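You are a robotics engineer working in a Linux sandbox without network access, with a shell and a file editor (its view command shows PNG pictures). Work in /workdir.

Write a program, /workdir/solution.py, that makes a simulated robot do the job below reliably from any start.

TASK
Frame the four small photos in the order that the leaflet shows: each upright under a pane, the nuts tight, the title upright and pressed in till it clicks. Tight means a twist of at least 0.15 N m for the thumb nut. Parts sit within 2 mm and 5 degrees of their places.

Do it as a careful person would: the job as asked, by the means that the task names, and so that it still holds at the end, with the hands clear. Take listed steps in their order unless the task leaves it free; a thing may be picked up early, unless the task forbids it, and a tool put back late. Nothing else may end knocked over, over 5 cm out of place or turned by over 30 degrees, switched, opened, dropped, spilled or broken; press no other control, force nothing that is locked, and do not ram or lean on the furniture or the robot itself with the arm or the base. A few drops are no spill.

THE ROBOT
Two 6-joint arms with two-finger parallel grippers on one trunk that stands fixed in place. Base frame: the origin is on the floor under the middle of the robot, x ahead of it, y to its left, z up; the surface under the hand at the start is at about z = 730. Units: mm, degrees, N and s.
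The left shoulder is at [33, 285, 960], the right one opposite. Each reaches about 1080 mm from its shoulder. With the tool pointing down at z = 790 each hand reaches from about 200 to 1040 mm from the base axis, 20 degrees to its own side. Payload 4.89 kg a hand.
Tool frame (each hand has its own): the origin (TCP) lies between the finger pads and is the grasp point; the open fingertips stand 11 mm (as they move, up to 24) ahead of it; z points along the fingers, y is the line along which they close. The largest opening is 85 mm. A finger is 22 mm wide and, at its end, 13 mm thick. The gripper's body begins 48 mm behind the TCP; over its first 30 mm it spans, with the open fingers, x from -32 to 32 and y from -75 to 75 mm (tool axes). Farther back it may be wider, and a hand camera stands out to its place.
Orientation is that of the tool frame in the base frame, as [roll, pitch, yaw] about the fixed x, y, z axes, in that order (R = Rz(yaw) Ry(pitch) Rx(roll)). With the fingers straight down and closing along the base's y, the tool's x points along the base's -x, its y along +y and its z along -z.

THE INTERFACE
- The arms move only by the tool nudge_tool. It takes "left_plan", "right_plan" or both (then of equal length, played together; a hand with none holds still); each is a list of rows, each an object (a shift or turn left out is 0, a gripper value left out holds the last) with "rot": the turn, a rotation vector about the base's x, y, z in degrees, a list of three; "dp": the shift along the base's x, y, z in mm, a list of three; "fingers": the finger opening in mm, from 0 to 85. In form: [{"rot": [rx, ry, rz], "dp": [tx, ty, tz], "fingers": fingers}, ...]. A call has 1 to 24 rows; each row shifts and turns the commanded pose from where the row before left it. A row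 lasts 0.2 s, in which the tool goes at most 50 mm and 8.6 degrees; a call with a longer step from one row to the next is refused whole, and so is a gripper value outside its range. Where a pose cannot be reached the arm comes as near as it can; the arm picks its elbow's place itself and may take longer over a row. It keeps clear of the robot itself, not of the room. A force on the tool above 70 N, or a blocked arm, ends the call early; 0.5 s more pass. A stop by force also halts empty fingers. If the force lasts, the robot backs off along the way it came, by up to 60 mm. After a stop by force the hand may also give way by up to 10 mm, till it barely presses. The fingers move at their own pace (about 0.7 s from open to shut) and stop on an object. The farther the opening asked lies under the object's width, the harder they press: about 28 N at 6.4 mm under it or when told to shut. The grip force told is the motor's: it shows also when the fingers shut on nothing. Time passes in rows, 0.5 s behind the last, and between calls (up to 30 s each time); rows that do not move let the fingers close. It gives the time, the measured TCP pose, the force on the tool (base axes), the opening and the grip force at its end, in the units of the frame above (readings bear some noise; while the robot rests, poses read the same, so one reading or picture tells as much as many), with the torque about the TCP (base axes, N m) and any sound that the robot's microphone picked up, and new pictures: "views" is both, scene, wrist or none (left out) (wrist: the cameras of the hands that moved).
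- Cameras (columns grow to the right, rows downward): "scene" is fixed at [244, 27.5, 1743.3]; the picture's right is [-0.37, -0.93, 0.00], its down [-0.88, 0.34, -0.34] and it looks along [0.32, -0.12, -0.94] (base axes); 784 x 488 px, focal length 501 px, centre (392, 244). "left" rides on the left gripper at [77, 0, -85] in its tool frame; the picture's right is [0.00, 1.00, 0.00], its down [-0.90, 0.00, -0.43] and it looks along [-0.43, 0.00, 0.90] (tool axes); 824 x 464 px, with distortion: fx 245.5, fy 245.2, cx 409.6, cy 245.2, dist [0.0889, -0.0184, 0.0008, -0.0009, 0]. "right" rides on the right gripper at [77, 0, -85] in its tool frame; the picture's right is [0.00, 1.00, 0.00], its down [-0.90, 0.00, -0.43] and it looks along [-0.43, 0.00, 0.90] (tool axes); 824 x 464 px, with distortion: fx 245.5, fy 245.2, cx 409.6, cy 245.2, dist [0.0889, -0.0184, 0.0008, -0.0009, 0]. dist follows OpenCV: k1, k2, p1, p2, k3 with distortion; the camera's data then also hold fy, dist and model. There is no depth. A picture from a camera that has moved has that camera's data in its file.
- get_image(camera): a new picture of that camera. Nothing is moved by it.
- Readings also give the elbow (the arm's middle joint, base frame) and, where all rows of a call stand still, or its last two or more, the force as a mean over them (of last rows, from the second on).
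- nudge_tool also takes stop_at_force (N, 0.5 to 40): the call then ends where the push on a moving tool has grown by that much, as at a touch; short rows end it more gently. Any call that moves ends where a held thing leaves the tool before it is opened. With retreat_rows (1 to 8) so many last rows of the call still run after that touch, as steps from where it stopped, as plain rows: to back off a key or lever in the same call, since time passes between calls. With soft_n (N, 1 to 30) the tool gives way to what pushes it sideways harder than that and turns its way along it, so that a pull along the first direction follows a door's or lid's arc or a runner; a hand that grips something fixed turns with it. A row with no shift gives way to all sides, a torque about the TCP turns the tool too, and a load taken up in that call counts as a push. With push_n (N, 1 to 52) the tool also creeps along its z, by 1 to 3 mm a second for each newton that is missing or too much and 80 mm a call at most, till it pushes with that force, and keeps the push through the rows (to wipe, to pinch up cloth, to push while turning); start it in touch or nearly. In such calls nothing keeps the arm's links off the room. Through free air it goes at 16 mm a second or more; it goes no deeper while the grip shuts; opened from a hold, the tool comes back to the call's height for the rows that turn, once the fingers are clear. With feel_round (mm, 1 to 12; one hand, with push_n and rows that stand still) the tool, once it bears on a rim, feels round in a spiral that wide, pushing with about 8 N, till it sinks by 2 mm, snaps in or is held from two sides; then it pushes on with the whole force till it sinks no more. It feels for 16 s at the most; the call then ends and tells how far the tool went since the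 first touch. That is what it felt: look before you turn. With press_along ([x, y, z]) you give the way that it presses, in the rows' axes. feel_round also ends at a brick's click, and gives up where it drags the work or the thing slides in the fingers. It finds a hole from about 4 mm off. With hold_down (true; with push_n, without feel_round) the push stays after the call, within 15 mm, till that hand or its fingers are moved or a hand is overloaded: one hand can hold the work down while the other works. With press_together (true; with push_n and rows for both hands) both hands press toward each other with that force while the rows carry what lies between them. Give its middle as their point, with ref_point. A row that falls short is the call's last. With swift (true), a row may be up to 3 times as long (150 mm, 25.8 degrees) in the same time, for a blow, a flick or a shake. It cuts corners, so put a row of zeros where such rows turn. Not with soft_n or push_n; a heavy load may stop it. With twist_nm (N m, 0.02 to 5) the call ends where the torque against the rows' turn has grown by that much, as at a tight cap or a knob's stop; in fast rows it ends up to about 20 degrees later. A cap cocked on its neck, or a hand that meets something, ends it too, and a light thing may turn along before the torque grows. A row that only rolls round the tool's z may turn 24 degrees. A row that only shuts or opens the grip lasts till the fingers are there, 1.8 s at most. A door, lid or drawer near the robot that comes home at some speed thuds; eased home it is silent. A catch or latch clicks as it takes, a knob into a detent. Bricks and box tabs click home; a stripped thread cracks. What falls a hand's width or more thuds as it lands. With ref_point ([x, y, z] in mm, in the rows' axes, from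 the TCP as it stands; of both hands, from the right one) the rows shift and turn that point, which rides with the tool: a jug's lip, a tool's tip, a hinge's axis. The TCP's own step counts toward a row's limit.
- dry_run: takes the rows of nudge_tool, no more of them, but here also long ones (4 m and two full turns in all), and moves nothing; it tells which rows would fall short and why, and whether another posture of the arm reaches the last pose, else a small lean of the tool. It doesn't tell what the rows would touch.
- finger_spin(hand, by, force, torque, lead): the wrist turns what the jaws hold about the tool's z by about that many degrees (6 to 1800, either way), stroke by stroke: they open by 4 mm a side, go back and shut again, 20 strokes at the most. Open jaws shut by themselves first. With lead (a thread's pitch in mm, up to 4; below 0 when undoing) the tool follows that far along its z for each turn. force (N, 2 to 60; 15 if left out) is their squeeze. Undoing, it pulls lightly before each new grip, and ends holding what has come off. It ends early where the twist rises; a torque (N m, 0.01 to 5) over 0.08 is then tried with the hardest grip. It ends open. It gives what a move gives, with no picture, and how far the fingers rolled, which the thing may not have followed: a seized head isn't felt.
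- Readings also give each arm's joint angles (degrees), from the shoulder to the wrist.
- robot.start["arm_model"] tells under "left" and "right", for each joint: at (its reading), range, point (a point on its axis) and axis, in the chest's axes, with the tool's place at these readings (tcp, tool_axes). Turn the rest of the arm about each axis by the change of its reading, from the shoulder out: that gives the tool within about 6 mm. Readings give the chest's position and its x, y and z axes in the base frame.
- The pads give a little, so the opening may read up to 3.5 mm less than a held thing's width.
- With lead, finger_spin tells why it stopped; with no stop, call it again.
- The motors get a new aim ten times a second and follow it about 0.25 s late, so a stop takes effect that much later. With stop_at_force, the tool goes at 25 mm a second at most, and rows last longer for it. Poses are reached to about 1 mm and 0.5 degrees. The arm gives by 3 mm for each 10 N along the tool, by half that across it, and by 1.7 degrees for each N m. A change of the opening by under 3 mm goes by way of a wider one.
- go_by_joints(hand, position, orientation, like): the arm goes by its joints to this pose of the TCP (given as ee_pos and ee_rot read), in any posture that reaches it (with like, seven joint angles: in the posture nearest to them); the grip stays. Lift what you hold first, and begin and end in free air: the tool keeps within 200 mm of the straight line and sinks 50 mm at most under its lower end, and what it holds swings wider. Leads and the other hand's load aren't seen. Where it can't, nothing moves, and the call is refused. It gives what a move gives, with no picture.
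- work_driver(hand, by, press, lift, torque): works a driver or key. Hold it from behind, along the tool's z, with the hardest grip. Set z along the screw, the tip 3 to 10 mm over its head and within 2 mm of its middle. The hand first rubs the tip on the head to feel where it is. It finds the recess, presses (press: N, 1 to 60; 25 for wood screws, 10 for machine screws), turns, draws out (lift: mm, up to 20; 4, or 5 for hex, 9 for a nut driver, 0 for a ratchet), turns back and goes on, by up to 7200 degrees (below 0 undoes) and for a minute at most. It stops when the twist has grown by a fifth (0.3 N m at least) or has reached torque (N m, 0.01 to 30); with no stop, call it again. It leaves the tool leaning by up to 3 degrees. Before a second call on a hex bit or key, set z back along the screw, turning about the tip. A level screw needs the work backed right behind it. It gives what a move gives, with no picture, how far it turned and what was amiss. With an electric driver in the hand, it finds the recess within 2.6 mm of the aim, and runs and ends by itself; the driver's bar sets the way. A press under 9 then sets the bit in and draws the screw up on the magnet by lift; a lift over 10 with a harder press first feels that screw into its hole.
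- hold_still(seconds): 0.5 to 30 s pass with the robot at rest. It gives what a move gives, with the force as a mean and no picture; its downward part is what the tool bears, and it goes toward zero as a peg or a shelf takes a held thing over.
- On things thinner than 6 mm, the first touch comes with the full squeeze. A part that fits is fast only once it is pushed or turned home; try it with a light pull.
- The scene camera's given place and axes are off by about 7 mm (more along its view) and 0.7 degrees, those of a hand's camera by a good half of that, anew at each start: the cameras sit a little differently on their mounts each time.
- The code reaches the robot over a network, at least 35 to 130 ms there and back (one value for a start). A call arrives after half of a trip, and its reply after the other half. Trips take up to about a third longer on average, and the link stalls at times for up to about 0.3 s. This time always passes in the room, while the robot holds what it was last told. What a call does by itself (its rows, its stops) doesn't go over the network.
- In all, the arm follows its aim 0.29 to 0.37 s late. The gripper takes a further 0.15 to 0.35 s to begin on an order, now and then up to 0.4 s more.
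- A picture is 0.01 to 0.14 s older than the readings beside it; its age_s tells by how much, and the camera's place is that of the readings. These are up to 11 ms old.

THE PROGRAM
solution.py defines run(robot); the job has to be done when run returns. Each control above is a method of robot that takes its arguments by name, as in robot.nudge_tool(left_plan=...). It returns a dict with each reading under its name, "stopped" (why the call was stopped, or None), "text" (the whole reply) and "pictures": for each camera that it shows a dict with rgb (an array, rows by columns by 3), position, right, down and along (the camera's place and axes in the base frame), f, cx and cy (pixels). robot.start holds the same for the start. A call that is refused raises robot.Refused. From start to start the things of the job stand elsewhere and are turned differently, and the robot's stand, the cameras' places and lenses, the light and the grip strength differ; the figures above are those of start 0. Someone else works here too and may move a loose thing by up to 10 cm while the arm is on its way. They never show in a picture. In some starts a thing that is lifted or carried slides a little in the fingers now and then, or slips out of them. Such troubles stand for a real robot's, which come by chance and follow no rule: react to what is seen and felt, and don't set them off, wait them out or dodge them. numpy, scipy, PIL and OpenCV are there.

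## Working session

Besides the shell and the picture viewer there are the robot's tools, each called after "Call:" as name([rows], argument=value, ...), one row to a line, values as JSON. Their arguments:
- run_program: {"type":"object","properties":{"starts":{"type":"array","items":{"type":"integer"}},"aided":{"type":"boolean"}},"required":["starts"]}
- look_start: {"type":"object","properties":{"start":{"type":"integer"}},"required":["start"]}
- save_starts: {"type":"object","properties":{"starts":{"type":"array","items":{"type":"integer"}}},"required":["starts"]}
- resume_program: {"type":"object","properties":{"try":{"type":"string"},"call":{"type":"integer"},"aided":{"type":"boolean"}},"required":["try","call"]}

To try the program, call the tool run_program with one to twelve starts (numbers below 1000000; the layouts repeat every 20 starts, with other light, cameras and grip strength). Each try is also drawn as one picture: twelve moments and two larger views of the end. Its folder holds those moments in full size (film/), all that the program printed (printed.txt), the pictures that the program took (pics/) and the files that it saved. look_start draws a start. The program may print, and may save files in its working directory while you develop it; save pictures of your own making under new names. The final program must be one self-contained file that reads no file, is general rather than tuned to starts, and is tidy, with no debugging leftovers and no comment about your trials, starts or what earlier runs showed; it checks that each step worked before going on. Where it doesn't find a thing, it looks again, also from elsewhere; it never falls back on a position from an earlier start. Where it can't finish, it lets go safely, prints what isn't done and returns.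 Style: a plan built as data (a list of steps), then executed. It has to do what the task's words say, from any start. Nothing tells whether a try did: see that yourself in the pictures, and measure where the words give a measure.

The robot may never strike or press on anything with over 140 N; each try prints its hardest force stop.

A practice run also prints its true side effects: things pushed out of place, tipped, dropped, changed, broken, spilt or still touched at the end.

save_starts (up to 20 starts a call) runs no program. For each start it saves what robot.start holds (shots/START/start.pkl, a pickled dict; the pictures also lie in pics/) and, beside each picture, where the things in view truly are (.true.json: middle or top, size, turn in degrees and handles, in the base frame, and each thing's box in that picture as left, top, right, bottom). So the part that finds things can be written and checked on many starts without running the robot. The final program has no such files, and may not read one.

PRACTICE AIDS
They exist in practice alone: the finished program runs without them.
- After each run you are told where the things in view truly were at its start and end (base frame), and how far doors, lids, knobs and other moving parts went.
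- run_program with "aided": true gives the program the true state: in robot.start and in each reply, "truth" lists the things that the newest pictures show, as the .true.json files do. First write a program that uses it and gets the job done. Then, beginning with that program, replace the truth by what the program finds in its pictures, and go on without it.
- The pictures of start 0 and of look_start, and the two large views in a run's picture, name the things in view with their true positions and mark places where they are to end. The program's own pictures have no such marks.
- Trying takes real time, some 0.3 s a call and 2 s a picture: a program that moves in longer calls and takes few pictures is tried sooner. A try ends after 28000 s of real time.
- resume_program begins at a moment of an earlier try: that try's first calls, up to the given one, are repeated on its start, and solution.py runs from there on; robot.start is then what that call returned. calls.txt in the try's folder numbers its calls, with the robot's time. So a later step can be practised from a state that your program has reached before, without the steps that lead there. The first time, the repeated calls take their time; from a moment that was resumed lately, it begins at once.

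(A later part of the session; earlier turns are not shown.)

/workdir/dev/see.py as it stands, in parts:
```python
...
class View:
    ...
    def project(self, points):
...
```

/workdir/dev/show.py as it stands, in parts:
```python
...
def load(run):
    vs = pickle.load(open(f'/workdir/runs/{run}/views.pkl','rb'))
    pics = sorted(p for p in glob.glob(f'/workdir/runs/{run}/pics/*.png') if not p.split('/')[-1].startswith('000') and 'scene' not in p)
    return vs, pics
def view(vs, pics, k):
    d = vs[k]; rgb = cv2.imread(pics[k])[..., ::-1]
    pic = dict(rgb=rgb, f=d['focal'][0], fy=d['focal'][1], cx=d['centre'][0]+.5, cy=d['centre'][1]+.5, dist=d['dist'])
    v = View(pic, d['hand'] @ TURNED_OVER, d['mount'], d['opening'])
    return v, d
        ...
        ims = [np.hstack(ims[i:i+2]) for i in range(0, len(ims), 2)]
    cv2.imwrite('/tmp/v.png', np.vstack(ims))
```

Call:
run_program(starts=[121,123,125,127,130,132,136,138], aided=true)

```text
start 121: the program ran to its end; ended at 1909 s after 1022 calls; force stops 0; side effects: none; picture: runs/016_start121/film.png
truly, at the start (base frame, mm): pocketed back board middle [704.0, 42.0, 757.0], turned -91.0 degrees; small poppy photo middle [626.0, 378.0, 751.0], turned -87.0 degrees; acrylic pane middle [508.0, -290.0, 751.0], turned -94.0 degrees; small beach photo middle [515.0, 284.0, 751.0], turned -90.0 degrees; acrylic pane middle [509.0, -195.0, 751.0], turned -92.0 degrees; small autumn photo middle [625.0, 283.0, 751.0], turned -93.0 degrees; acrylic pane middle [618.0, -292.0, 751.0], turned -90.0 degrees; small snow photo middle [516.0, 379.0, 751.0], turned -96.0 degrees; acrylic pane middle [619.0, -197.0, 751.0], turned -88.0 degrees; four-window front middle [527.0, 44.0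, 754.0], turned -91.0 degrees; thumb nut middle [806.0, 323.0, 740.0], turned 47.0 degrees; thumb nut middle [722.0, 316.0, 744.0], turned -30.0 degrees; thumb nut middle [770.0, 422.0, 744.0], turned -154.0 degrees; thumb nut middle [788.0, 243.0, 744.0], turned 167.0 degrees; title plate middle [795.0, -269.0, 745.0], turned -50.0 degrees; seasons frame parts board middle [622.0, 43.0, 739.0], turned -91.0 degrees
truly, at the end (base frame, mm): pocketed back board middle [706.0, 39.0, 757.0], turned -91.0 degrees; small poppy photo middle [715.0, 147.0, 751.0], turned -91.0 degrees; acrylic pane middle [713.0, 75.0, 755.0], turned -91.0 degrees; small beach photo middle [714.0, 75.0, 751.0], turned -91.0 degrees; acrylic pane middle [711.0, -68.0, 755.0], turned -91.0 degrees; small autumn photo middle [713.0, 3.0, 751.0], turned -91.0 degrees; acrylic pane middle [712.0, 3.0, 755.0], turned -91.0 degrees; small snow photo middle [711.0, -69.0, 751.0], turned -91.0 degrees; acrylic pane middle [715.0, 147.0, 755.0], turned -91.0 degrees; four-window front middle [707.0, 40.0, 762.0], turned -91.0 degrees; thumb nut middle [756.0, -110.0, 778.0], turned -68.0 degrees; thumb nut middle [650.0, -108.0, 778.0], turned -131.0 degrees; thumb nut middle [656.0, 188.0, 778.0], turned 105.0 degrees; thumb nut middle [762.0, 186.0, 778.0], turned 67.0 degrees; title plate middle [715.0, -136.0, 765.0], turned -79.0 degrees; seasons frame leaflet middle [1004.0, 26.0, 863.0], turned -97.0 degrees
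882 title: the title could not be taken up
1067 title: the title could not be taken up
1263 title: the title could not be taken up
1552 title: the title could not be taken up
1882 title: the title could not be taken up
1909 TIME CAP
1909 end; drops 4 feels 2 cpu 586 pics 358

start 123: the program ran to its end; ended at 918 s after 520 calls; force stops 0; side effects: none; picture: runs/016_start123/film.png
truly, at the start (base frame, mm): pocketed back board middle [769.0, -9.0, 757.0], turned -88.0 degrees; small poppy photo middle [657.0, 341.0, 751.0], turned -86.0 degrees; acrylic pane middle [550.0, -329.0, 751.0], turned -93.0 degrees; small beach photo middle [547.0, 246.0, 751.0], turned -89.0 degrees; acrylic pane middle [549.0, -234.0, 751.0], turned -91.0 degrees; small autumn photo middle [657.0, 246.0, 751.0], turned -92.0 degrees; acrylic pane middle [660.0, -329.0, 751.0], turned -89.0 degrees; small snow photo middle [547.0, 341.0, 751.0], turned -95.0 degrees; acrylic pane middle [659.0, -234.0, 751.0], turned -87.0 degrees; four-window front middle [563.0, 6.0, 754.0], turned -90.0 degrees; thumb nut middle [637.0, 413.0, 740.0], turned -135.0 degrees; thumb nut middle [770.0, 215.0, 744.0], turned -40.0 degrees; thumb nut middle [746.0, 284.0, 744.0], turned -103.0 degrees; thumb nut middle [532.0, 404.0, 744.0], turned 125.0 degrees; title plate middle [748.0, -349.0, 745.0], turned 71.0 degrees; seasons frame parts board middle [658.0, 6.0, 739.0], turned -90.0 degrees
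truly, at the end (base frame, mm): pocketed back board middle [773.0, -15.0, 757.0], turned -88.0 degrees; small poppy photo middle [775.0, 93.0, 751.0], turned -87.0 degrees; acrylic pane middle [779.0, 21.0, 755.0], turned -88.0 degrees; small beach photo middle [779.0, 21.0, 751.0], turned -88.0 degrees; acrylic pane middle [784.0, -123.0, 755.0], turned -88.0 degrees; small autumn photo middle [782.0, -51.0, 751.0], turned -88.0 degrees; acrylic pane middle [781.0, -51.0, 755.0], turned -88.0 degrees; small snow photo middle [785.0, -123.0, 751.0], turned -88.0 degrees; acrylic pane middle [775.0, 93.0, 755.0], turned -88.0 degrees; four-window front middle [774.0, -15.0, 762.0], turned -88.0 degrees; thumb nut middle [832.0, -161.0, 778.0], turned -29.0 degrees; thumb nut middle [714.0, 130.0, 778.0], turned -137.0 degrees; thumb nut middle [726.0, -165.0, 778.0], turned 86.0 degrees; thumb nut middle [820.0, 135.0, 778.0], turned 26.0 degrees; title plate middle [728.0, -17.0, 768.0], turned -88.0 degrees; finial collar middle [770.0, -525.0, 735.0], turned -90.0 degrees
471 front: the front is not seen in its place
918 end; drops 5 feels 8 cpu 91 pics 108

start 125: the program ran to its end; ended at 1900 s after 1065 calls; force stops 0; side effects: none; picture: runs/016_start125/film.png
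truly, at the start (base frame, mm): pocketed back board middle [893.0, -94.0, 757.0], turned 90.0 degrees; small poppy photo middle [775.0, 335.0, 751.0], turned -86.0 degrees; acrylic pane middle [665.0, -335.0, 751.0], turned -93.0 degrees; small beach photo middle [665.0, 240.0, 751.0], turned -89.0 degrees; acrylic pane middle [665.0, -240.0, 751.0], turned -91.0 degrees; small autumn photo middle [775.0, 240.0, 751.0], turned -92.0 degrees; acrylic pane middle [775.0, -335.0, 751.0], turned -89.0 degrees; small snow photo middle [665.0, 335.0, 751.0], turned -95.0 degrees; acrylic pane middle [775.0, -240.0, 751.0], turned -87.0 degrees; four-window front middle [680.0, 0.0, 754.0], turned -90.0 degrees; thumb nut middle [875.0, 410.0, 739.0], turned -7.0 degrees; thumb nut middle [846.0, 97.0, 744.0], turned 138.0 degrees; thumb nut middle [921.0, 408.0, 740.0], turned -3.0 degrees; thumb nut middle [975.0, 250.0, 735.0], turned 162.0 degrees; title plate middle [913.0, -359.0, 745.0], turned 153.0 degrees; seasons frame parts board middle [775.0, 0.0, 739.0], turned -90.0 degrees
truly, at the end (base frame, mm): pocketed back board middle [860.0, -106.0, 757.0], turned 103.0 degrees; small poppy photo middle [879.0, -213.0, 751.0], turned 103.0 degrees; acrylic pane middle [879.0, -213.0, 755.0], turned -77.0 degrees; small beach photo middle [862.0, -143.0, 751.0], turned 103.0 degrees; acrylic pane middle [828.0, -2.0, 755.0], turned -76.0 degrees; small autumn photo middle [845.0, -72.0, 751.0], turned 103.0 degrees; acrylic pane middle [845.0, -73.0, 755.0], turned -76.0 degrees; small snow photo middle [829.0, -2.0, 751.0], turned 103.0 degrees; acrylic pane middle [862.0, -143.0, 755.0], turned -76.0 degrees; four-window front middle [860.0, -106.0, 762.0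], turned 103.0 degrees; thumb nut middle [875.0, 410.0, 739.0], turned -7.0 degrees; thumb nut middle [774.0, -76.0, 744.0], turned 139.0 degrees; thumb nut middle [921.0, 408.0, 740.0], turned -3.0 degrees; thumb nut middle [975.0, 250.0, 735.0], turned 162.0 degrees; title plate middle [913.0, -359.0, 745.0], turned 153.0 degrees; seasons frame parts board middle [775.0, 0.0, 739.0], turned -90.0 degrees
948 nut 1: the nut 1 could not be taken up
1119 nut 1: the nut 1 could not be taken up
1362 nut 1: the nut 1 could not be taken up
1651 nut 1: the nut 1 could not be taken up
1900 TIME CAP
1900 end; drops 3 feels 4 cpu 200 pics 324

start 127: the program ran to its end; ended at 934 s after 506 calls; force stops 0; side effects: none; picture: runs/016_start127/film.png
truly, at the start (base frame, mm): pocketed back board middle [794.0, 136.0, 757.0], turned 92.0 degrees; small poppy photo middle [675.0, 435.0, 751.0], turned -86.0 degrees; acrylic pane middle [565.0, -235.0, 751.0], turned -93.0 degrees; small beach photo middle [565.0, 340.0, 751.0], turned -89.0 degrees; acrylic pane middle [565.0, -140.0, 751.0], turned -91.0 degrees; small autumn photo middle [675.0, 340.0, 751.0], turned -92.0 degrees; acrylic pane middle [675.0, -235.0, 751.0], turned -89.0 degrees; small snow photo middle [565.0, 435.0, 751.0], turned -95.0 degrees; acrylic pane middle [675.0, -140.0, 751.0], turned -87.0 degrees; four-window front middle [580.0, 100.0, 754.0], turned -90.0 degrees; thumb nut middle [835.0, 386.0, 744.0], turned -45.0 degrees; thumb nut middle [744.0, 343.0, 744.0], turned -73.0 degrees; thumb nut middle [802.0, 325.0, 744.0], turned 177.0 degrees; thumb nut middle [850.0, 509.0, 739.0], turned 6.0 degrees; title plate middle [816.0, -125.0, 745.0], turned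 -48.0 degrees; seasons frame parts board middle [675.0, 100.0, 739.0], turned -90.0 degrees
truly, at the end (base frame, mm): pocketed back board middle [792.0, 131.0, 757.0], turned 92.0 degrees; small poppy photo middle [788.0, 23.0, 751.0], turned 92.0 degrees; acrylic pane middle [788.0, 24.0, 755.0], turned -88.0 degrees; small beach photo middle [786.0, 95.0, 751.0], turned 92.0 degrees; acrylic pane middle [784.0, 167.0, 755.0], turned -88.0 degrees; small autumn photo middle [784.0, 167.0, 751.0], turned 91.0 degrees; acrylic pane middle [782.0, 239.0, 755.0], turned -88.0 degrees; small snow photo middle [782.0, 239.0, 751.0], turned 92.0 degrees; acrylic pane middle [786.0, 95.0, 755.0], turned -88.0 degrees; four-window front middle [792.0, 132.0, 762.0], turned 92.0 degrees; thumb nut middle [849.0, -15.0, 778.0], turned -125.0 degrees; thumb nut middle [744.0, -18.0, 778.0], turned -177.0 degrees; thumb nut middle [841.0, 281.0, 778.0], turned 139.0 degrees; thumb nut middle [735.0, 278.0, 778.0], turned -168.0 degrees; title plate middle [838.0, 133.0, 768.0], turned 92.0 degrees; ball bead middle [770.0, -565.0, 744.0], turned -90.0 degrees
934 end; drops 3 feels 4 cpu 86 pics 102

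start 130: the program ran to its end; ended at 1250 s after 683 calls; force stops 0; side effects: none; picture: runs/016_start130/film.png
truly, at the start (base frame, mm): pocketed back board middle [749.0, -41.0, 757.0], turned -90.0 degrees; small poppy photo middle [670.0, 294.0, 751.0], turned -86.0 degrees; acrylic pane middle [555.0, -375.0, 751.0], turned -93.0 degrees; small beach photo middle [559.0, 200.0, 751.0], turned -89.0 degrees; acrylic pane middle [556.0, -280.0, 751.0], turned -91.0 degrees; small autumn photo middle [669.0, 199.0, 751.0], turned -92.0 degrees; acrylic pane middle [665.0, -376.0, 751.0], turned -89.0 degrees; small snow photo middle [560.0, 295.0, 751.0], turned -95.0 degrees; acrylic pane middle [666.0, -281.0, 751.0], turned -87.0 degrees; four-window front middle [572.0, -40.0, 754.0], turned -90.0 degrees; thumb nut middle [852.0, 178.0, 740.0], turned -172.0 degrees; thumb nut middle [663.0, 358.0, 744.0], turned -161.0 degrees; thumb nut middle [748.0, 251.0, 744.0], turned 175.0 degrees; thumb nut middle [744.0, 205.0, 744.0], turned -54.0 degrees; title plate middle [826.0, -265.0, 745.0], turned -21.0 degrees; round foot middle [770.0, -495.0, 739.0], turned -90.0 degrees
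truly, at the end (base frame, mm): pocketed back board middle [746.0, -46.0, 757.0], turned -92.0 degrees; small poppy photo middle [758.0, 61.0, 751.0], turned -92.0 degrees; acrylic pane middle [757.0, 62.0, 755.0], turned -92.0 degrees; small beach photo middle [754.0, -10.0, 751.0], turned -92.0 degrees; acrylic pane middle [748.0, -154.0, 755.0], turned -92.0 degrees; small autumn photo middle [751.0, -82.0, 751.0], turned -92.0 degrees; acrylic pane middle [754.0, -10.0, 755.0], turned -92.0 degrees; small snow photo middle [748.0, -154.0, 751.0], turned -92.0 degrees; acrylic pane middle [751.0, -82.0, 755.0], turned -92.0 degrees; four-window front middle [745.0, -47.0, 762.0], turned -92.0 degrees; thumb nut middle [792.0, -196.0, 778.0], turned 89.0 degrees; thumb nut middle [805.0, 100.0, 778.0], turned -179.0 degrees; thumb nut middle [686.0, -192.0, 778.0], turned 68.0 degrees; thumb nut middle [699.0, 104.0, 778.0], turned -159.0 degrees; title plate middle [699.0, -45.0, 768.0], turned -92.0 degrees; round foot middle [770.0, -495.0, 739.0], turned -90.0 degrees
121 spring photo: stopped in row 8 (left hand): the held thing left the tool
604 front: stopped in row 6 (right hand): the held thing left the tool
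818 nut 1: stopped in row 1 (left hand): the held thing left the tool
1250 end; drops 7 feels 7 cpu 113 pics 146

start 132: the program ran to its end; ended at 1357 s after 774 calls; force stops 0; side effects: none; picture: runs/016_start132/film.png
truly, at the start (base frame, mm): pocketed back board middle [705.0, -15.0, 757.0], turned -90.0 degrees; small poppy photo middle [622.0, 320.0, 751.0], turned -86.0 degrees; acrylic pane middle [514.0, -350.0, 751.0], turned -93.0 degrees; small beach photo middle [512.0, 225.0, 751.0], turned -89.0 degrees; acrylic pane middle [514.0, -255.0, 751.0], turned -91.0 degrees; small autumn photo middle [622.0, 225.0, 751.0], turned -92.0 degrees; acrylic pane middle [624.0, -350.0, 751.0], turned -89.0 degrees; small snow photo middle [512.0, 320.0, 751.0], turned -95.0 degrees; acrylic pane middle [624.0, -255.0, 751.0], turned -87.0 degrees; four-window front middle [528.0, -15.0, 754.0], turned -90.0 degrees; thumb nut middle [754.0, 341.0, 744.0], turned 65.0 degrees; thumb nut middle [805.0, -69.0, 740.0], turned -173.0 degrees; thumb nut middle [606.0, 392.0, 740.0], turned -170.0 degrees; thumb nut middle [436.0, 332.0, 741.0], turned 86.0 degrees; title plate middle [785.0, -298.0, 745.0], turned -61.0 degrees; seasons frame parts board middle [623.0, -15.0, 739.0], turned -90.0 degrees
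truly, at the end (base frame, mm): pocketed back board middle [700.0, -9.0, 757.0], turned -90.0 degrees; small poppy photo middle [707.0, 99.0, 751.0], turned -90.0 degrees; acrylic pane middle [707.0, 27.0, 755.0], turned -90.0 degrees; small beach photo middle [707.0, 27.0, 751.0], turned -90.0 degrees; acrylic pane middle [706.0, -117.0, 755.0], turned -90.0 degrees; small autumn photo middle [707.0, -45.0, 751.0], turned -90.0 degrees; acrylic pane middle [707.0, -45.0, 755.0], turned -90.0 degrees; small snow photo middle [706.0, -116.0, 751.0], turned -90.0 degrees; acrylic pane middle [707.0, 99.0, 755.0], turned -90.0 degrees; four-window front middle [700.0, -9.0, 762.0], turned -90.0 degrees; thumb nut middle [646.0, -156.0, 778.0], turned -35.0 degrees; thumb nut middle [754.0, 139.0, 778.0], turned -88.0 degrees; thumb nut middle [606.0, 393.0, 740.0], turned -170.0 degrees; thumb nut middle [562.0, 120.0, 744.0], turned -26.0 degrees; title plate middle [785.0, -298.0, 745.0], turned -61.0 degrees; round foot middle [720.0, -495.0, 739.0], turned -90.0 degrees
971 drew out nut 3 [594.2 105.7 751.2] y91.3 t90.0
1059 nut 3: the nut 3 does not go in
1104 nut 3: the nut 3 does not go in
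1143 nut 3: the nut 3 does not go in
1182 nut 3: the nut 3 does not go in
1221 nut 3: the nut 3 does not go in
1260 nut 3: the nut 3 does not go in
1300 nut 3: the nut 3 does not go in
1339 nut 3: the nut 3 does not go in
1339 Not done: nut 3, nut 4, title
1356 end; drops 6 feels 3 cpu 148 pics 177

start 136: the program ran to its end; ended at 1126 s after 598 calls; force stops 0; side effects: none; picture: runs/016_start136/film.png
truly, at the start (base frame, mm): pocketed back board middle [658.0, -15.0, 757.0], turned -89.0 degrees; small poppy photo middle [573.0, 319.0, 751.0], turned -85.0 degrees; acrylic pane middle [469.0, -352.0, 751.0], turned -92.0 degrees; small beach photo middle [464.0, 223.0, 751.0], turned -88.0 degrees; acrylic pane middle [469.0, -257.0, 751.0], turned -90.0 degrees; small autumn photo middle [574.0, 224.0, 751.0], turned -91.0 degrees; acrylic pane middle [579.0, -351.0, 751.0], turned -88.0 degrees; small snow photo middle [463.0, 318.0, 751.0], turned -94.0 degrees; acrylic pane middle [579.0, -256.0, 751.0], turned -86.0 degrees; four-window front middle [481.0, -17.0, 754.0], turned -89.0 degrees; thumb nut middle [698.0, 356.0, 744.0], turned -135.0 degrees; thumb nut middle [391.0, 282.0, 740.0], turned -33.0 degrees; thumb nut middle [454.0, 373.0, 744.0], turned 99.0 degrees; thumb nut middle [728.0, 253.0, 744.0], turned 149.0 degrees; title plate middle [745.0, -273.0, 745.0], turned 95.0 degrees; seasons frame parts board middle [576.0, -16.0, 739.0], turned -89.0 degrees
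truly, at the end (base frame, mm): pocketed back board middle [664.0, -10.0, 757.0], turned -87.0 degrees; small poppy photo middle [664.0, 98.0, 751.0], turned -86.0 degrees; acrylic pane middle [664.0, 98.0, 755.0], turned -86.0 degrees; small beach photo middle [669.0, 26.0, 751.0], turned -86.0 degrees; acrylic pane middle [673.0, -46.0, 755.0], turned -87.0 degrees; small autumn photo middle [673.0, -46.0, 751.0], turned -87.0 degrees; acrylic pane middle [669.0, 26.0, 755.0], turned -86.0 degrees; small snow photo middle [677.0, -118.0, 751.0], turned -86.0 degrees; acrylic pane middle [677.0, -118.0, 755.0], turned -86.0 degrees; four-window front middle [664.0, -11.0, 762.0], turned -86.0 degrees; thumb nut middle [620.0, -161.0, 778.0], turned 129.0 degrees; thumb nut middle [725.0, -155.0, 778.0], turned -84.0 degrees; thumb nut middle [707.0, 141.0, 778.0], turned 5.0 degrees; thumb nut middle [602.0, 134.0, 778.0], turned 51.0 degrees; title plate middle [618.0, -14.0, 768.0], turned -87.0 degrees; round foot middle [670.0, -495.0, 739.0], turned -90.0 degrees
1126 end; drops 7 feels 11 cpu 103 pics 128

start 138: the program ran to its end; ended at 1213 s after 667 calls; force stops 0; side effects: none; picture: runs/016_start138/film.png
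truly, at the start (base frame, mm): pocketed back board middle [809.0, -10.0, 757.0], turned -89.0 degrees; small poppy photo middle [719.0, 323.0, 751.0], turned -85.0 degrees; acrylic pane middle [625.0, -349.0, 751.0], turned -92.0 degrees; small beach photo middle [611.0, 225.0, 751.0], turned -88.0 degrees; acrylic pane middle [622.0, -254.0, 751.0], turned -90.0 degrees; small autumn photo middle [721.0, 228.0, 751.0], turned -91.0 degrees; acrylic pane middle [735.0, -347.0, 751.0], turned -88.0 degrees; small snow photo middle [609.0, 320.0, 751.0], turned -94.0 degrees; acrylic pane middle [732.0, -252.0, 751.0], turned -86.0 degrees; four-window front middle [632.0, -14.0, 754.0], turned -89.0 degrees; thumb nut middle [809.0, 365.0, 744.0], turned -176.0 degrees; thumb nut middle [904.0, 165.0, 740.0], turned -143.0 degrees; thumb nut middle [788.0, 289.0, 744.0], turned 27.0 degrees; thumb nut middle [910.0, 121.0, 741.0], turned -92.0 degrees; title plate middle [835.0, -218.0, 745.0], turned -11.0 degrees; seasons frame parts board middle [727.0, -12.0, 739.0], turned -89.0 degrees
truly, at the end (base frame, mm): pocketed back board middle [809.0, -19.0, 757.0], turned -89.0 degrees; small poppy photo middle [813.0, 89.0, 751.0], turned -88.0 degrees; acrylic pane middle [815.0, 17.0, 755.0], turned -89.0 degrees; small beach photo middle [815.0, 17.0, 751.0], turned -89.0 degrees; acrylic pane middle [817.0, -55.0, 755.0], turned -88.0 degrees; small autumn photo middle [817.0, -55.0, 751.0], turned -88.0 degrees; acrylic pane middle [819.0, -127.0, 755.0], turned -88.0 degrees; small snow photo middle [819.0, -127.0, 751.0], turned -89.0 degrees; acrylic pane middle [813.0, 89.0, 755.0], turned -89.0 degrees; four-window front middle [809.0, -18.0,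 762.0], turned -88.0 degrees; thumb nut middle [859.0, 130.0, 778.0], turned 98.0 degrees; thumb nut middle [866.0, -165.0, 778.0], turned 115.0 degrees; thumb nut middle [760.0, -168.0, 778.0], turned -66.0 degrees; thumb nut middle [753.0, 128.0, 778.0], turned 150.0 degrees; title plate middle [763.0, -20.0, 768.0], turned -88.0 degrees
1034 drew out nut 4 [922.6 194.1 738.4] y4.6 t34.6
1213 end; drops 9 feels 9 cpu 108 pics 144
```

```bash
cd /workdir; grep -v 'fit inspect\|look \|      \. ' runs/016_start125/notes.txt | awk '($1>=770 && $1<=1000)' | cut -c1-170; echo; grep -v 'fit inspect\|look \|      \. ' runs/016_start132/notes.txt | awk '($1>=880 && $1<=1105)' | grep -v 'front' | cut -c1-170;  awk '($1>=1075 && $1<=1105)' runs/016_start132/notes.txt | grep '      \. ' | cut -c1-200 | tail -7
```

```text
 772.1     fit_nut [774.2 -76.  743.3] y-139.2 t8.0 0.84 1.0 err [ 0.2 -0.  -0.7] yaw -8.2 truetilt 180
 772.1     fit grounded nut [773.8 -76.3 743.9] y-109.4 t0.0 moved [-0.4 -0.3 -0. ] agree 0.5 sight 1.0 err [-0.2 -0.3 -0.1] yaw 21.6 truetilt 180
 772.1   inspect nut 1 right True [773.8 -76.3 743.9] y-109.4 t0.0
 789.8     fit_nut [773.4 -75.5 744.7] y-60.0 t10.6 0.58 1.0 err [-0.6  0.5  0.7] yaw 71.0 truetilt 180
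 789.8   inspect nut 1 left False [773.8 -76.3 743.9] y-109.4 t0.0
 802.9   search nut 1 [773.2 -76.3 743.3] y0.0 t0.0 err [-0.8 -0.3 -0.7] yaw 131.0 truetilt 180
 817.4     fit_nut [772.8 -75.8 743.6] y-7.0 t4.5 0.56 1.0 err [-1.2  0.2 -0.4] yaw 124.0 truetilt 180
 817.4   inspect nut 1 left False [773.2 -76.3 743.3] y0.0 t0.0
 898.9   search nut 1 [774.5 -76.1 743.3] y0.0 t0.0 err [ 0.5 -0.1 -0.7] yaw 131.0 truetilt 180
 904.1     fit_nut [774.5 -76.2 743. ] y-141.2 t7.7 0.84 1.0 err [ 0.5 -0.2 -1. ] yaw -10.2 truetilt 180
 904.1     fit grounded nut [773.9 -76.5 743.9] y-113.3 t0.0 moved [-0.5 -0.2 -0. ] agree 0.57 sight 1.0 err [-0.1 -0.5 -0.1] yaw 17.7 truetilt 180
 904.1   inspect nut 1 right True [773.9 -76.5 743.9] y-113.3 t0.0
 921.1     fit_nut [772.9 -75.8 743.5] y-1.2 t1.5 0.55 1.0 err [-1.1  0.2 -0.5] yaw 129.8 truetilt 180
 921.1   inspect nut 1 left False [773.9 -76.5 743.9] y-113.3 t0.0
 933.9   search nut 1 [773.6 -75.2 743.3] y0.0 t0.0 err [-0.4  0.8 -0.7] yaw 131.0 truetilt 180
 947.5     fit_nut [773.2 -76.  744.2] y-78.0 t7.8 0.58 1.0 err [-0.8  0.   0.2] yaw 53.0 truetilt 180
 947.5   inspect nut 1 left False [773.6 -75.2 743.3] y0.0 t0.0
 947.5 PRINT nut 1: the nut 1 could not be taken up
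 960.6     fit grounded front [ 860.2 -106.4  761.9] y-166.6 t0.0 moved [-0.2  0.1 -0. ] agree 0.93 sight 0.96 err [ 0.2 -0.4 -0.1] yaw 0.4 truetilt 0
 960.6   inspect front right True [ 860.2 -106.4  761.9] y-166.6 t0.0
 964.3   search nut 1 [948.9 230.9 743.3] y0.0 t0.0 err [-26.1 -19.1   8.3] yaw 108.0 truetilt 0
 975.3     fit_nut [946.2 230.9 739.9] y-20.7 t35.3 0.12 1.0 err [-28.8 -19.1   4.9] yaw 87.3 truetilt 0
 975.3   inspect nut 1 left False [948.9 230.9 743.3] y0.0 t0.0

 886.2   search nut 3 [435.6 335.2 733.2] y0.0 t0.0 err [-0.4  3.2 -7.8] yaw -176.0 truetilt 90
 891.5     fit_nut [436.5 331.9 741.5] y176.6 t88.2 0.89 1.0 err [ 0.5 -0.1  0.5] yaw 0.6 truetilt 90
 891.5   inspect nut 3 left True [436.5 331.9 741.5] y176.6 t90.0
 901.8   took nut 3 left held [  0.6   0.  -19.9] y0.0 t68.0 direct False cost 235.28
 908.9 PRINT nut 3: TEST DROP
 930.6   search nut 3 [628.9 122.8 742.8] y0.0 t0.0 err [ 4.9  0.8 -7.2] yaw -84.0 truetilt 90
 935.8     fit_nut [623.6 122.7 751.2] y91.3 t85.5 0.67 1.0 err [-0.4  0.7  1.2] yaw 7.3 truetilt 90
 935.8   inspect nut 3 left True [623.6 122.7 751.2] y91.3 t90.0
 971.3 PRINT drew out nut 3 [594.2 105.7 751.2] y91.3 t90.0
 977.1     fit_nut [598.1 112.4 751.7] y10.6 t51.5 0.11 1.0 err [-18.9   4.4   7.7] yaw -54.4 truetilt 180
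 977.1   inspect nut 3 right False [594.2 105.7 751.2] y91.3 t90.0
 989.1   search nut 3 [615.1 108.1 742.8] y0.0 t0.0 err [-1.9  0.1 -1.2] yaw -65.0 truetilt 180
 994.2     fit_nut [617.5 107.6 743.5] y-163.3 t4.6 0.9 1.0 err [ 0.5 -0.4 -0.5] yaw 131.7 truetilt 180
 994.2     fit grounded nut [617.6 107.6 743.3] y-131.6 t0.0 moved [ 0.1 -0.1 -0. ] agree 0.66 sight 1.0 err [ 0.6 -0.4 -0.7] yaw 163.4 truetilt 180
 994.2   inspect nut 3 left True [617.6 107.6 743.3] y-131.6 t0.0
1005.7   took nut 3 left held [ -0.2   0.  -20.3] y0.0 t0.2 direct True cost 18.69
1009.7 PRINT nut 3: TEST DROP
1033.4   search nut 3 [617.4 108.4 742.8] y0.0 t0.0 err [ 0.4  0.4 -1.2] yaw -63.0 truetilt 180
1037.9     fit_nut [617.8 108.1 742.9] y-168.4 t5.4 0.85 1.0 err [ 0.8  0.1 -1.1] yaw 128.6 truetilt 180
1037.9     fit grounded nut [617.6 108.1 743.3] y-137.7 t0.0 moved [-0.2  0.  -0. ] agree 0.69 sight 1.0 err [ 0.6  0.1 -0.7] yaw 159.3 truetilt 180
1037.9   inspect nut 3 left True [617.6 108.1 743.3] y-137.7 t0.0
1050.0   took nut 3 left held [  0.1   0.  -20.1] y0.0 t0.0 direct True cost 18.46
1054.1     fit check_seat nut [647.2 137.8 788. ] y-5.0 t1.5 moved [ 0.1 -0.2 -0.3] agree 0.82 sight 0.69 err [ 1.2 -0.2 -1. ] yaw -68.0 truetilt 180
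1054.1     fit check_seat nut [647.  137.8 788.2] y-2.0 t0.1 moved [-0.1 -0.2 -0. ] agree 0.82 sight 0.65 err [ 1.  -0.2 -0.8] yaw -65.0 truetilt 180
1054.1   seat True [  0.1   0.  -20.1] y0.0 t0.0
1054.1   fetched; home hand [647.9 139.9 791.4] y-0.5 t0.0
1058.8 PRINT nut 3: the nut 3 does not go in
1070.8   set down [562.5 119.9 743.6] y0.3 t0.2
1085.2     fit_nut [563.2 120.3 742.3] y-119.2 t3.8 0.91 1.0 err [ 1.2  0.3 -1.7] yaw 177.8 truetilt 180
1085.2     fit grounded nut [562.7 120.1 743.3] y-99.1 t0.0 moved [-0.5 -0.2 -0. ] agree 0.89 sight 1.0 err [ 0.7  0.1 -0.7] yaw -162.1 truetilt 180
1085.2   inspect nut 3 right True [562.7 120.1 743.3] y-99.1 t0.0
1095.3   took nut 3 right held [  0.3   0.  -20.8] y0.0 t0.0 direct True cost 18.98
1099.8     fit check_seat nut [646.9 138.7 789.9] y-1.1 t4.0 moved [ 0.1 -0.2 -0. ] agree 0.79 sight 0.69 err [-0.1 -0.3 -1.1] yaw -64.1 truetilt 180
1099.8     fit check_seat nut [646.8 138.8 789.9] y-4.0 t0.1 moved [ 0.1 -0.1 -0. ] agree 0.79 sight 0.69 err [-0.2 -0.2 -1.1] yaw -67.0 truetilt 180
1099.8   seat True [  0.3   0.  -20.8] y0.0 t0.0
1099.8   fetched; home hand [647.5 139.6 792.1] y-0.5 t0.0
1104.5 PRINT nut 3: the nut 3 does not go in
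1093.7       . 609 r nudge_ 6 [  0.   0. -10.] [] {'stop_at_force': 5} -> [562.4 120.1 763.9] [-179.9    0.   179.7] F [-0.2 -0.6 -0.2] w 32.9   
1095.3       . 610 r nudge_ 1 [0 0 0] [12]  -> [562.4 120.1 764.1] [-179.9    0.   179.7] F [0.9 0.5 1. ] w 22.0   
1096.8       . 611 r nudge_ 4 [0. 0. 6.] []  -> [562.5 120.4 770.3] [-179.9    0.   179.7] F [ 0.8 -0.2  0. ] w 22.0   
1098.2       . 612 r nudge_ 3 [ 0.   0.  39.7] []  -> [563.1 119.2 808.9] [-179.9    0.   179.7] F [-0.1  0.2 -0.2] w 22.0   
1099.8       . 613 r nudge_ 4 [84.9 19.6  0.2] []  -> [646.4 138.8 810.7] [179.9   0.1 179.2] F [-0.3  0.5  0.8] w 22.0   
1101.2       . 615 r nudge_ 2 [ 0.1  0.2 -6.1] []  -> [647.1 139.  804.1] [-180.     0.   179.2] F [-0.7 -0.9  0.7] w 22.0   
1104.5       . 616 r nudge_ 13 [  0.1   0.1 -12.3] [] {'stop_at_force': 4} -> [648.1 139.  792.4] [-180.     0.1  179.2] F [-0.2  0.3 -0.8] w 22.0   
```

```bash
cd /workdir/dev; grep -B3 'fit_nut' ../runs/016_start132/notes.txt | grep 'look\|fit_nut' | cut -c1-130 | tail -32; grep -B3 'fit_nut' ../runs/016_start138/notes.txt ../runs/014_start98/notes.txt | grep 'look\|fit_nut' | grep -B1 'tilt 90' | cut -c1-160
```

```text
 935.8     look 126
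 935.8     fit_nut [623.6 122.7 751.2] y91.3 t85.5 0.67 1.0 err [-0.4  0.7  1.2] yaw 7.3 truetilt 90
 975.6     look 129
 977.1     look 130
 977.1     fit_nut [598.1 112.4 751.7] y10.6 t51.5 0.11 1.0 err [-18.9   4.4   7.7] yaw -54.4 truetilt 180
 992.7     look 133
 994.2     look 134
 994.2     fit_nut [617.5 107.6 743.5] y-163.3 t4.6 0.9 1.0 err [ 0.5 -0.4 -0.5] yaw 131.7 truetilt 180
1036.4     look 139
1037.9     look 140
1037.9     fit_nut [617.8 108.1 742.9] y-168.4 t5.4 0.85 1.0 err [ 0.8  0.1 -1.1] yaw 128.6 truetilt 180
1083.7     look 144
1085.2     look 145
1085.2     fit_nut [563.2 120.3 742.3] y-119.2 t3.8 0.91 1.0 err [ 1.2  0.3 -1.7] yaw 177.8 truetilt 180
1123.2     look 149
1124.6     look 150
1124.6     fit_nut [563.4 120.4 742.4] y-124.1 t4.3 0.91 1.0 err [ 0.4  0.4 -1.6] yaw 172.9 truetilt 180
1161.6     look 154
1163.1     look 155
1163.1     fit_nut [562.4 118.7 743.6] y-109.4 t5.1 0.94 1.0 err [ 0.4 -0.3 -0.4] yaw -173.4 truetilt 180
1200.8     look 159
1202.2     look 160
1202.2     fit_nut [562.  119.4 743.6] y-115.1 t5.0 0.95 1.0 err [-0.   0.4 -0.4] yaw -179.1 truetilt 180
1239.8     look 164
1241.3     look 165
1241.3     fit_nut [561.7 119.6 744.1] y-124.8 t4.1 0.96 1.0 err [-0.3 -0.4  0.1] yaw 171.2 truetilt 180
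1279.5     look 169
1281.0     look 170
1281.0     fit_nut [563.  119.6 743.9] y-106.4 t5.4 0.96 1.0 err [-0.   0.6 -0.1] yaw -170.4 truetilt 180
1318.4     look 174
1319.9     look 175
1319.9     fit_nut [561.8 119.9 743.8] y-120.5 t3.9 0.92 1.0 err [-0.2 -0.1 -0.2] yaw 175.5 truetilt 180
../runs/016_start138/notes.txt- 873.7     look 97
../runs/016_start138/notes.txt: 873.7     fit_nut [910.2 121.6 741.5] y179.1 t88.0 0.81 1.0 err [0.2 0.6 0.5] yaw -178.9 truetilt 90
--
../runs/016_start138/notes.txt- 914.6     look 103
../runs/016_start138/notes.txt: 914.6     fit_nut [910.8 120.6 740.4] y-176.8 t87.9 0.82 1.0 err [ 0.8 -0.4 -0.6] yaw -177.8 truetilt 90
--
../runs/014_start98/notes.txt-1779.8     look 90
../runs/014_start98/notes.txt:1779.8     fit_nut [910.6 121.  740.2] y174.8 t87.2 0.82 1.0 err [ 0.6 -0.  -0.8] yaw 176.8 truetilt 90
```

```bash
cd /workdir/dev; cat > cr2.py <<'E'
"""cr2.py kind half run:k ... zoomed crops"""
import sys; sys.path.insert(0,'/workdir/dev')
from show import *
kind, half = sys.argv[1], float(sys.argv[2]); ims=[]; cache={}
for a in sys.argv[3:]:
    run,k=a.split(':')
    if run not in cache: cache[run]=load(run)
    v, d = view(*cache[run], int(k))
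    ts=[t for t in d['truth'] if kind in t['name'] and 'parts board' not in t['name']]
    t=min(ts,key=lambda t:norm(np.array(t['centre'][:2])-d['hand'][:2,3]))
    c=v.project(np.array([t['centre']],float))[0]; r=half*245/norm(np.array(t['centre'])-v.camera[:3,3])
    M=np.array([[r/200,0,c[0]-r],[0,r/200,c[1]-r]])
    im=cv2.warpAffine(v.rgb,M,(400,400),flags=cv2.INTER_CUBIC|cv2.WARP_INVERSE_MAP).clip(0,255).astype(np.uint8)[...,::-1].copy()
    cv2.putText(im,f"{a[4:]} t{t['tilt']}",(5,392),0,0.6,(0,255,255),2); ims.append(im)
while len(ims)%4: ims.append(ims[0]*0)
cv2.imwrite('/tmp/v.png', np.vstack([np.hstack(ims[i:i+4]) for i in range(0, len(ims), 4)]))
E
grep -B3 'fit_nut' ../runs/016_start132/notes.txt | grep 'look\|fit_nut' | cut -c1-130 | head -24; grep -A0 'look' ../runs/016_start132/notes.txt | awk '$1>1095 && $1<1101'; python cr2.py nut 22 016_start132:133 016_start132:134 016_start132:144 016_start132:145 016_start132:146 016_start132:125 016_start132:126 016_start138:96 016_start138:97 016_start138:102 016_start138:103 014_start98:90
```

```text
 617.5     look 77
 619.0     look 78
 619.0     fit_nut [805.5 -68.6 739.2] y1.4 t36.9 0.96 1.0 err [ 0.5  0.4 -0.8] yaw 83.4 truetilt 38
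 654.9     look 79
 656.5     look 80
 656.5     fit_nut [562.8 120.6 744. ] y-87.1 t2.3 0.97 1.0 err [-0.2 -0.4  0. ] yaw 174.9 truetilt 0
 690.3     look 85
 691.9     look 86
 691.9     fit_nut [563.6 120.3 743.2] y-164.6 t1.3 0.97 1.0 err [ 0.6 -0.7 -0.8] yaw 95.4 truetilt 0
 731.2     look 91
 732.6     look 92
 732.6     fit_nut [563.7 119.9 743.4] y-140.8 t1.7 0.99 1.0 err [ 0.7 -0.1 -0.6] yaw 117.2 truetilt 0
 783.3     look 96
 784.7     look 97
 784.7     fit_nut [754.6 341.2 742.6] y-111.9 t3.6 0.95 1.0 err [ 0.6 -0.8 -1.4] yaw 93.1 truetilt 0
 831.7     look 101
 833.2     look 102
 833.2     fit_nut [799.9 -73.3 731. ] y-48.8 t34.0 0.12 1.0 err [153.9  82.7 -47. ] yaw -103.8 truetilt 0
 852.9     look 107
 854.4     look 108
 854.4     fit_nut [947.5 120.2 734.8] y-49.7 t22.8 0.12 1.0 err [193.5 -18.8 -43.2] yaw -51.7 truetilt 0
 890.0     look 119
 891.5     look 120
 891.5     fit_nut [436.5 331.9 741.5] y176.6 t88.2 0.89 1.0 err [ 0.5 -0.1  0.5] yaw 0.6 truetilt 90
1099.8     look 146
```

View /tmp/v.png

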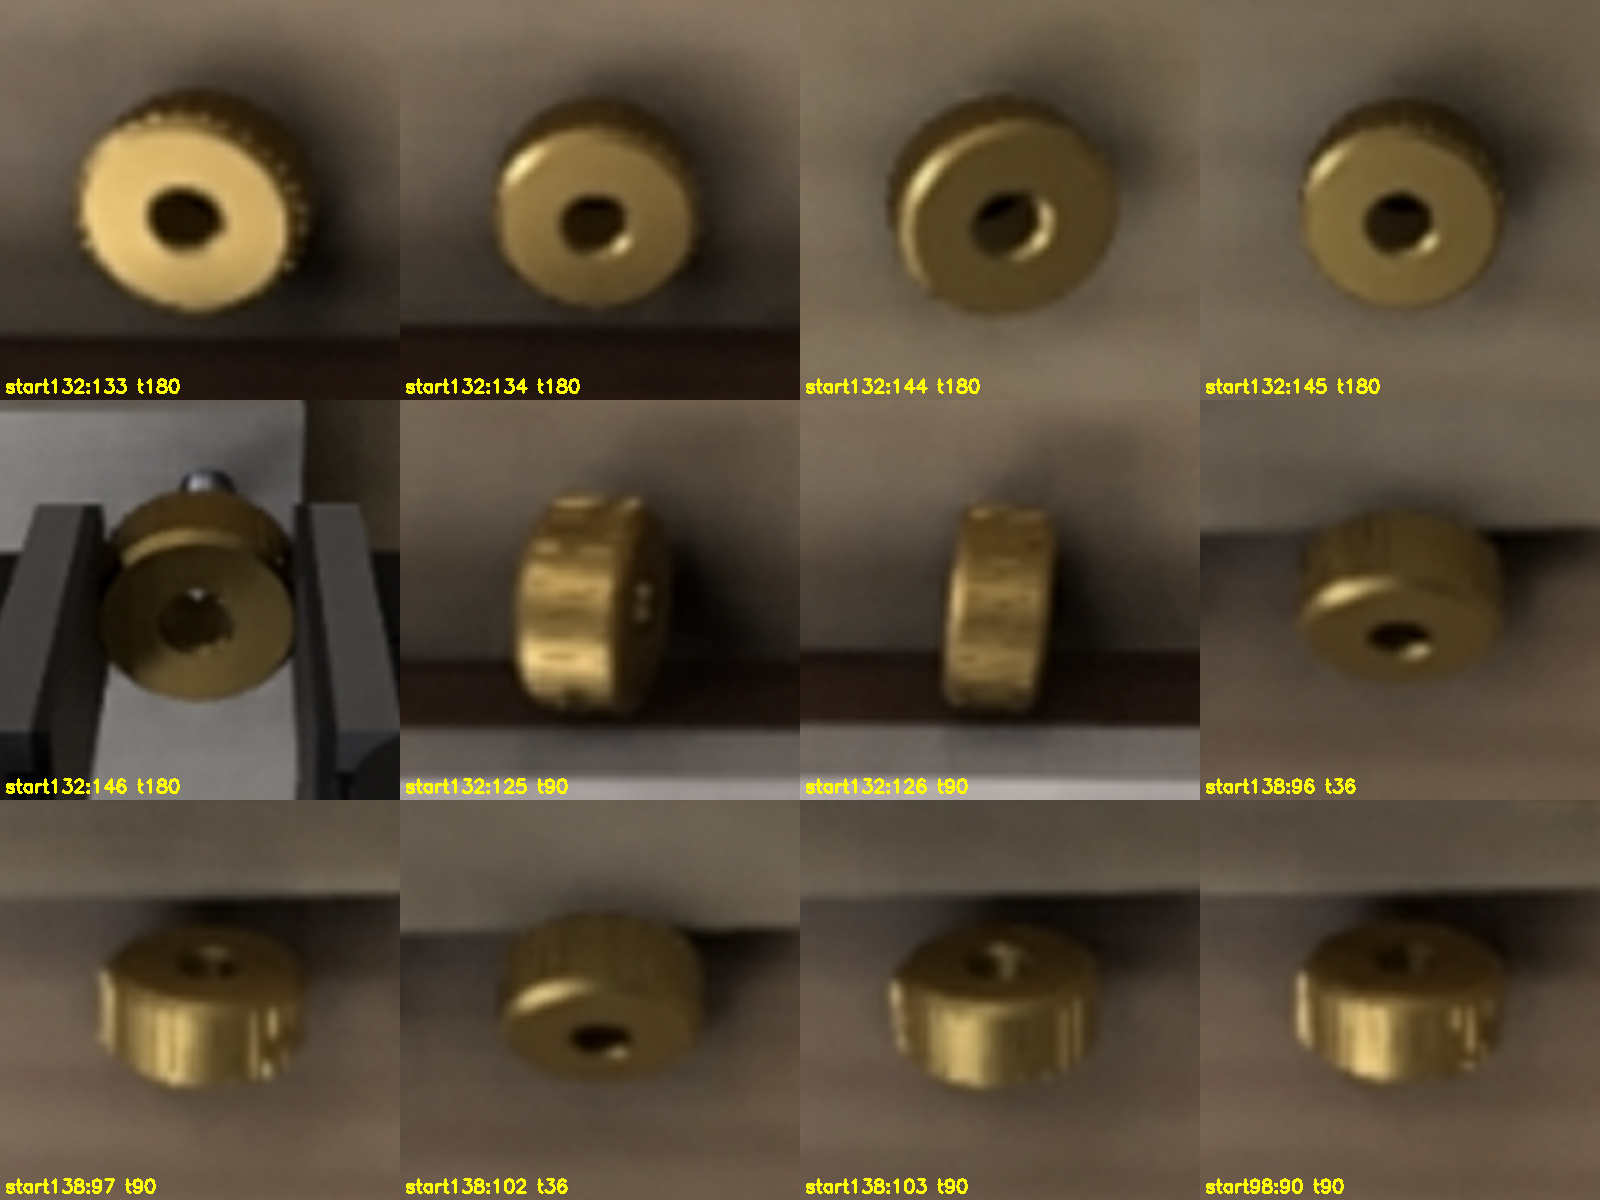

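```bash
cd /workdir/dev; python cr2.py nut 22 016_start132:79 016_start132:80 016_start132:96 016_start132:97 016_start132:98 016_start132:119 016_start132:120 016_start132:78 016_start132:149 016_start132:150 016_start132:139 016_start132:140
```

```text
(no output)
```

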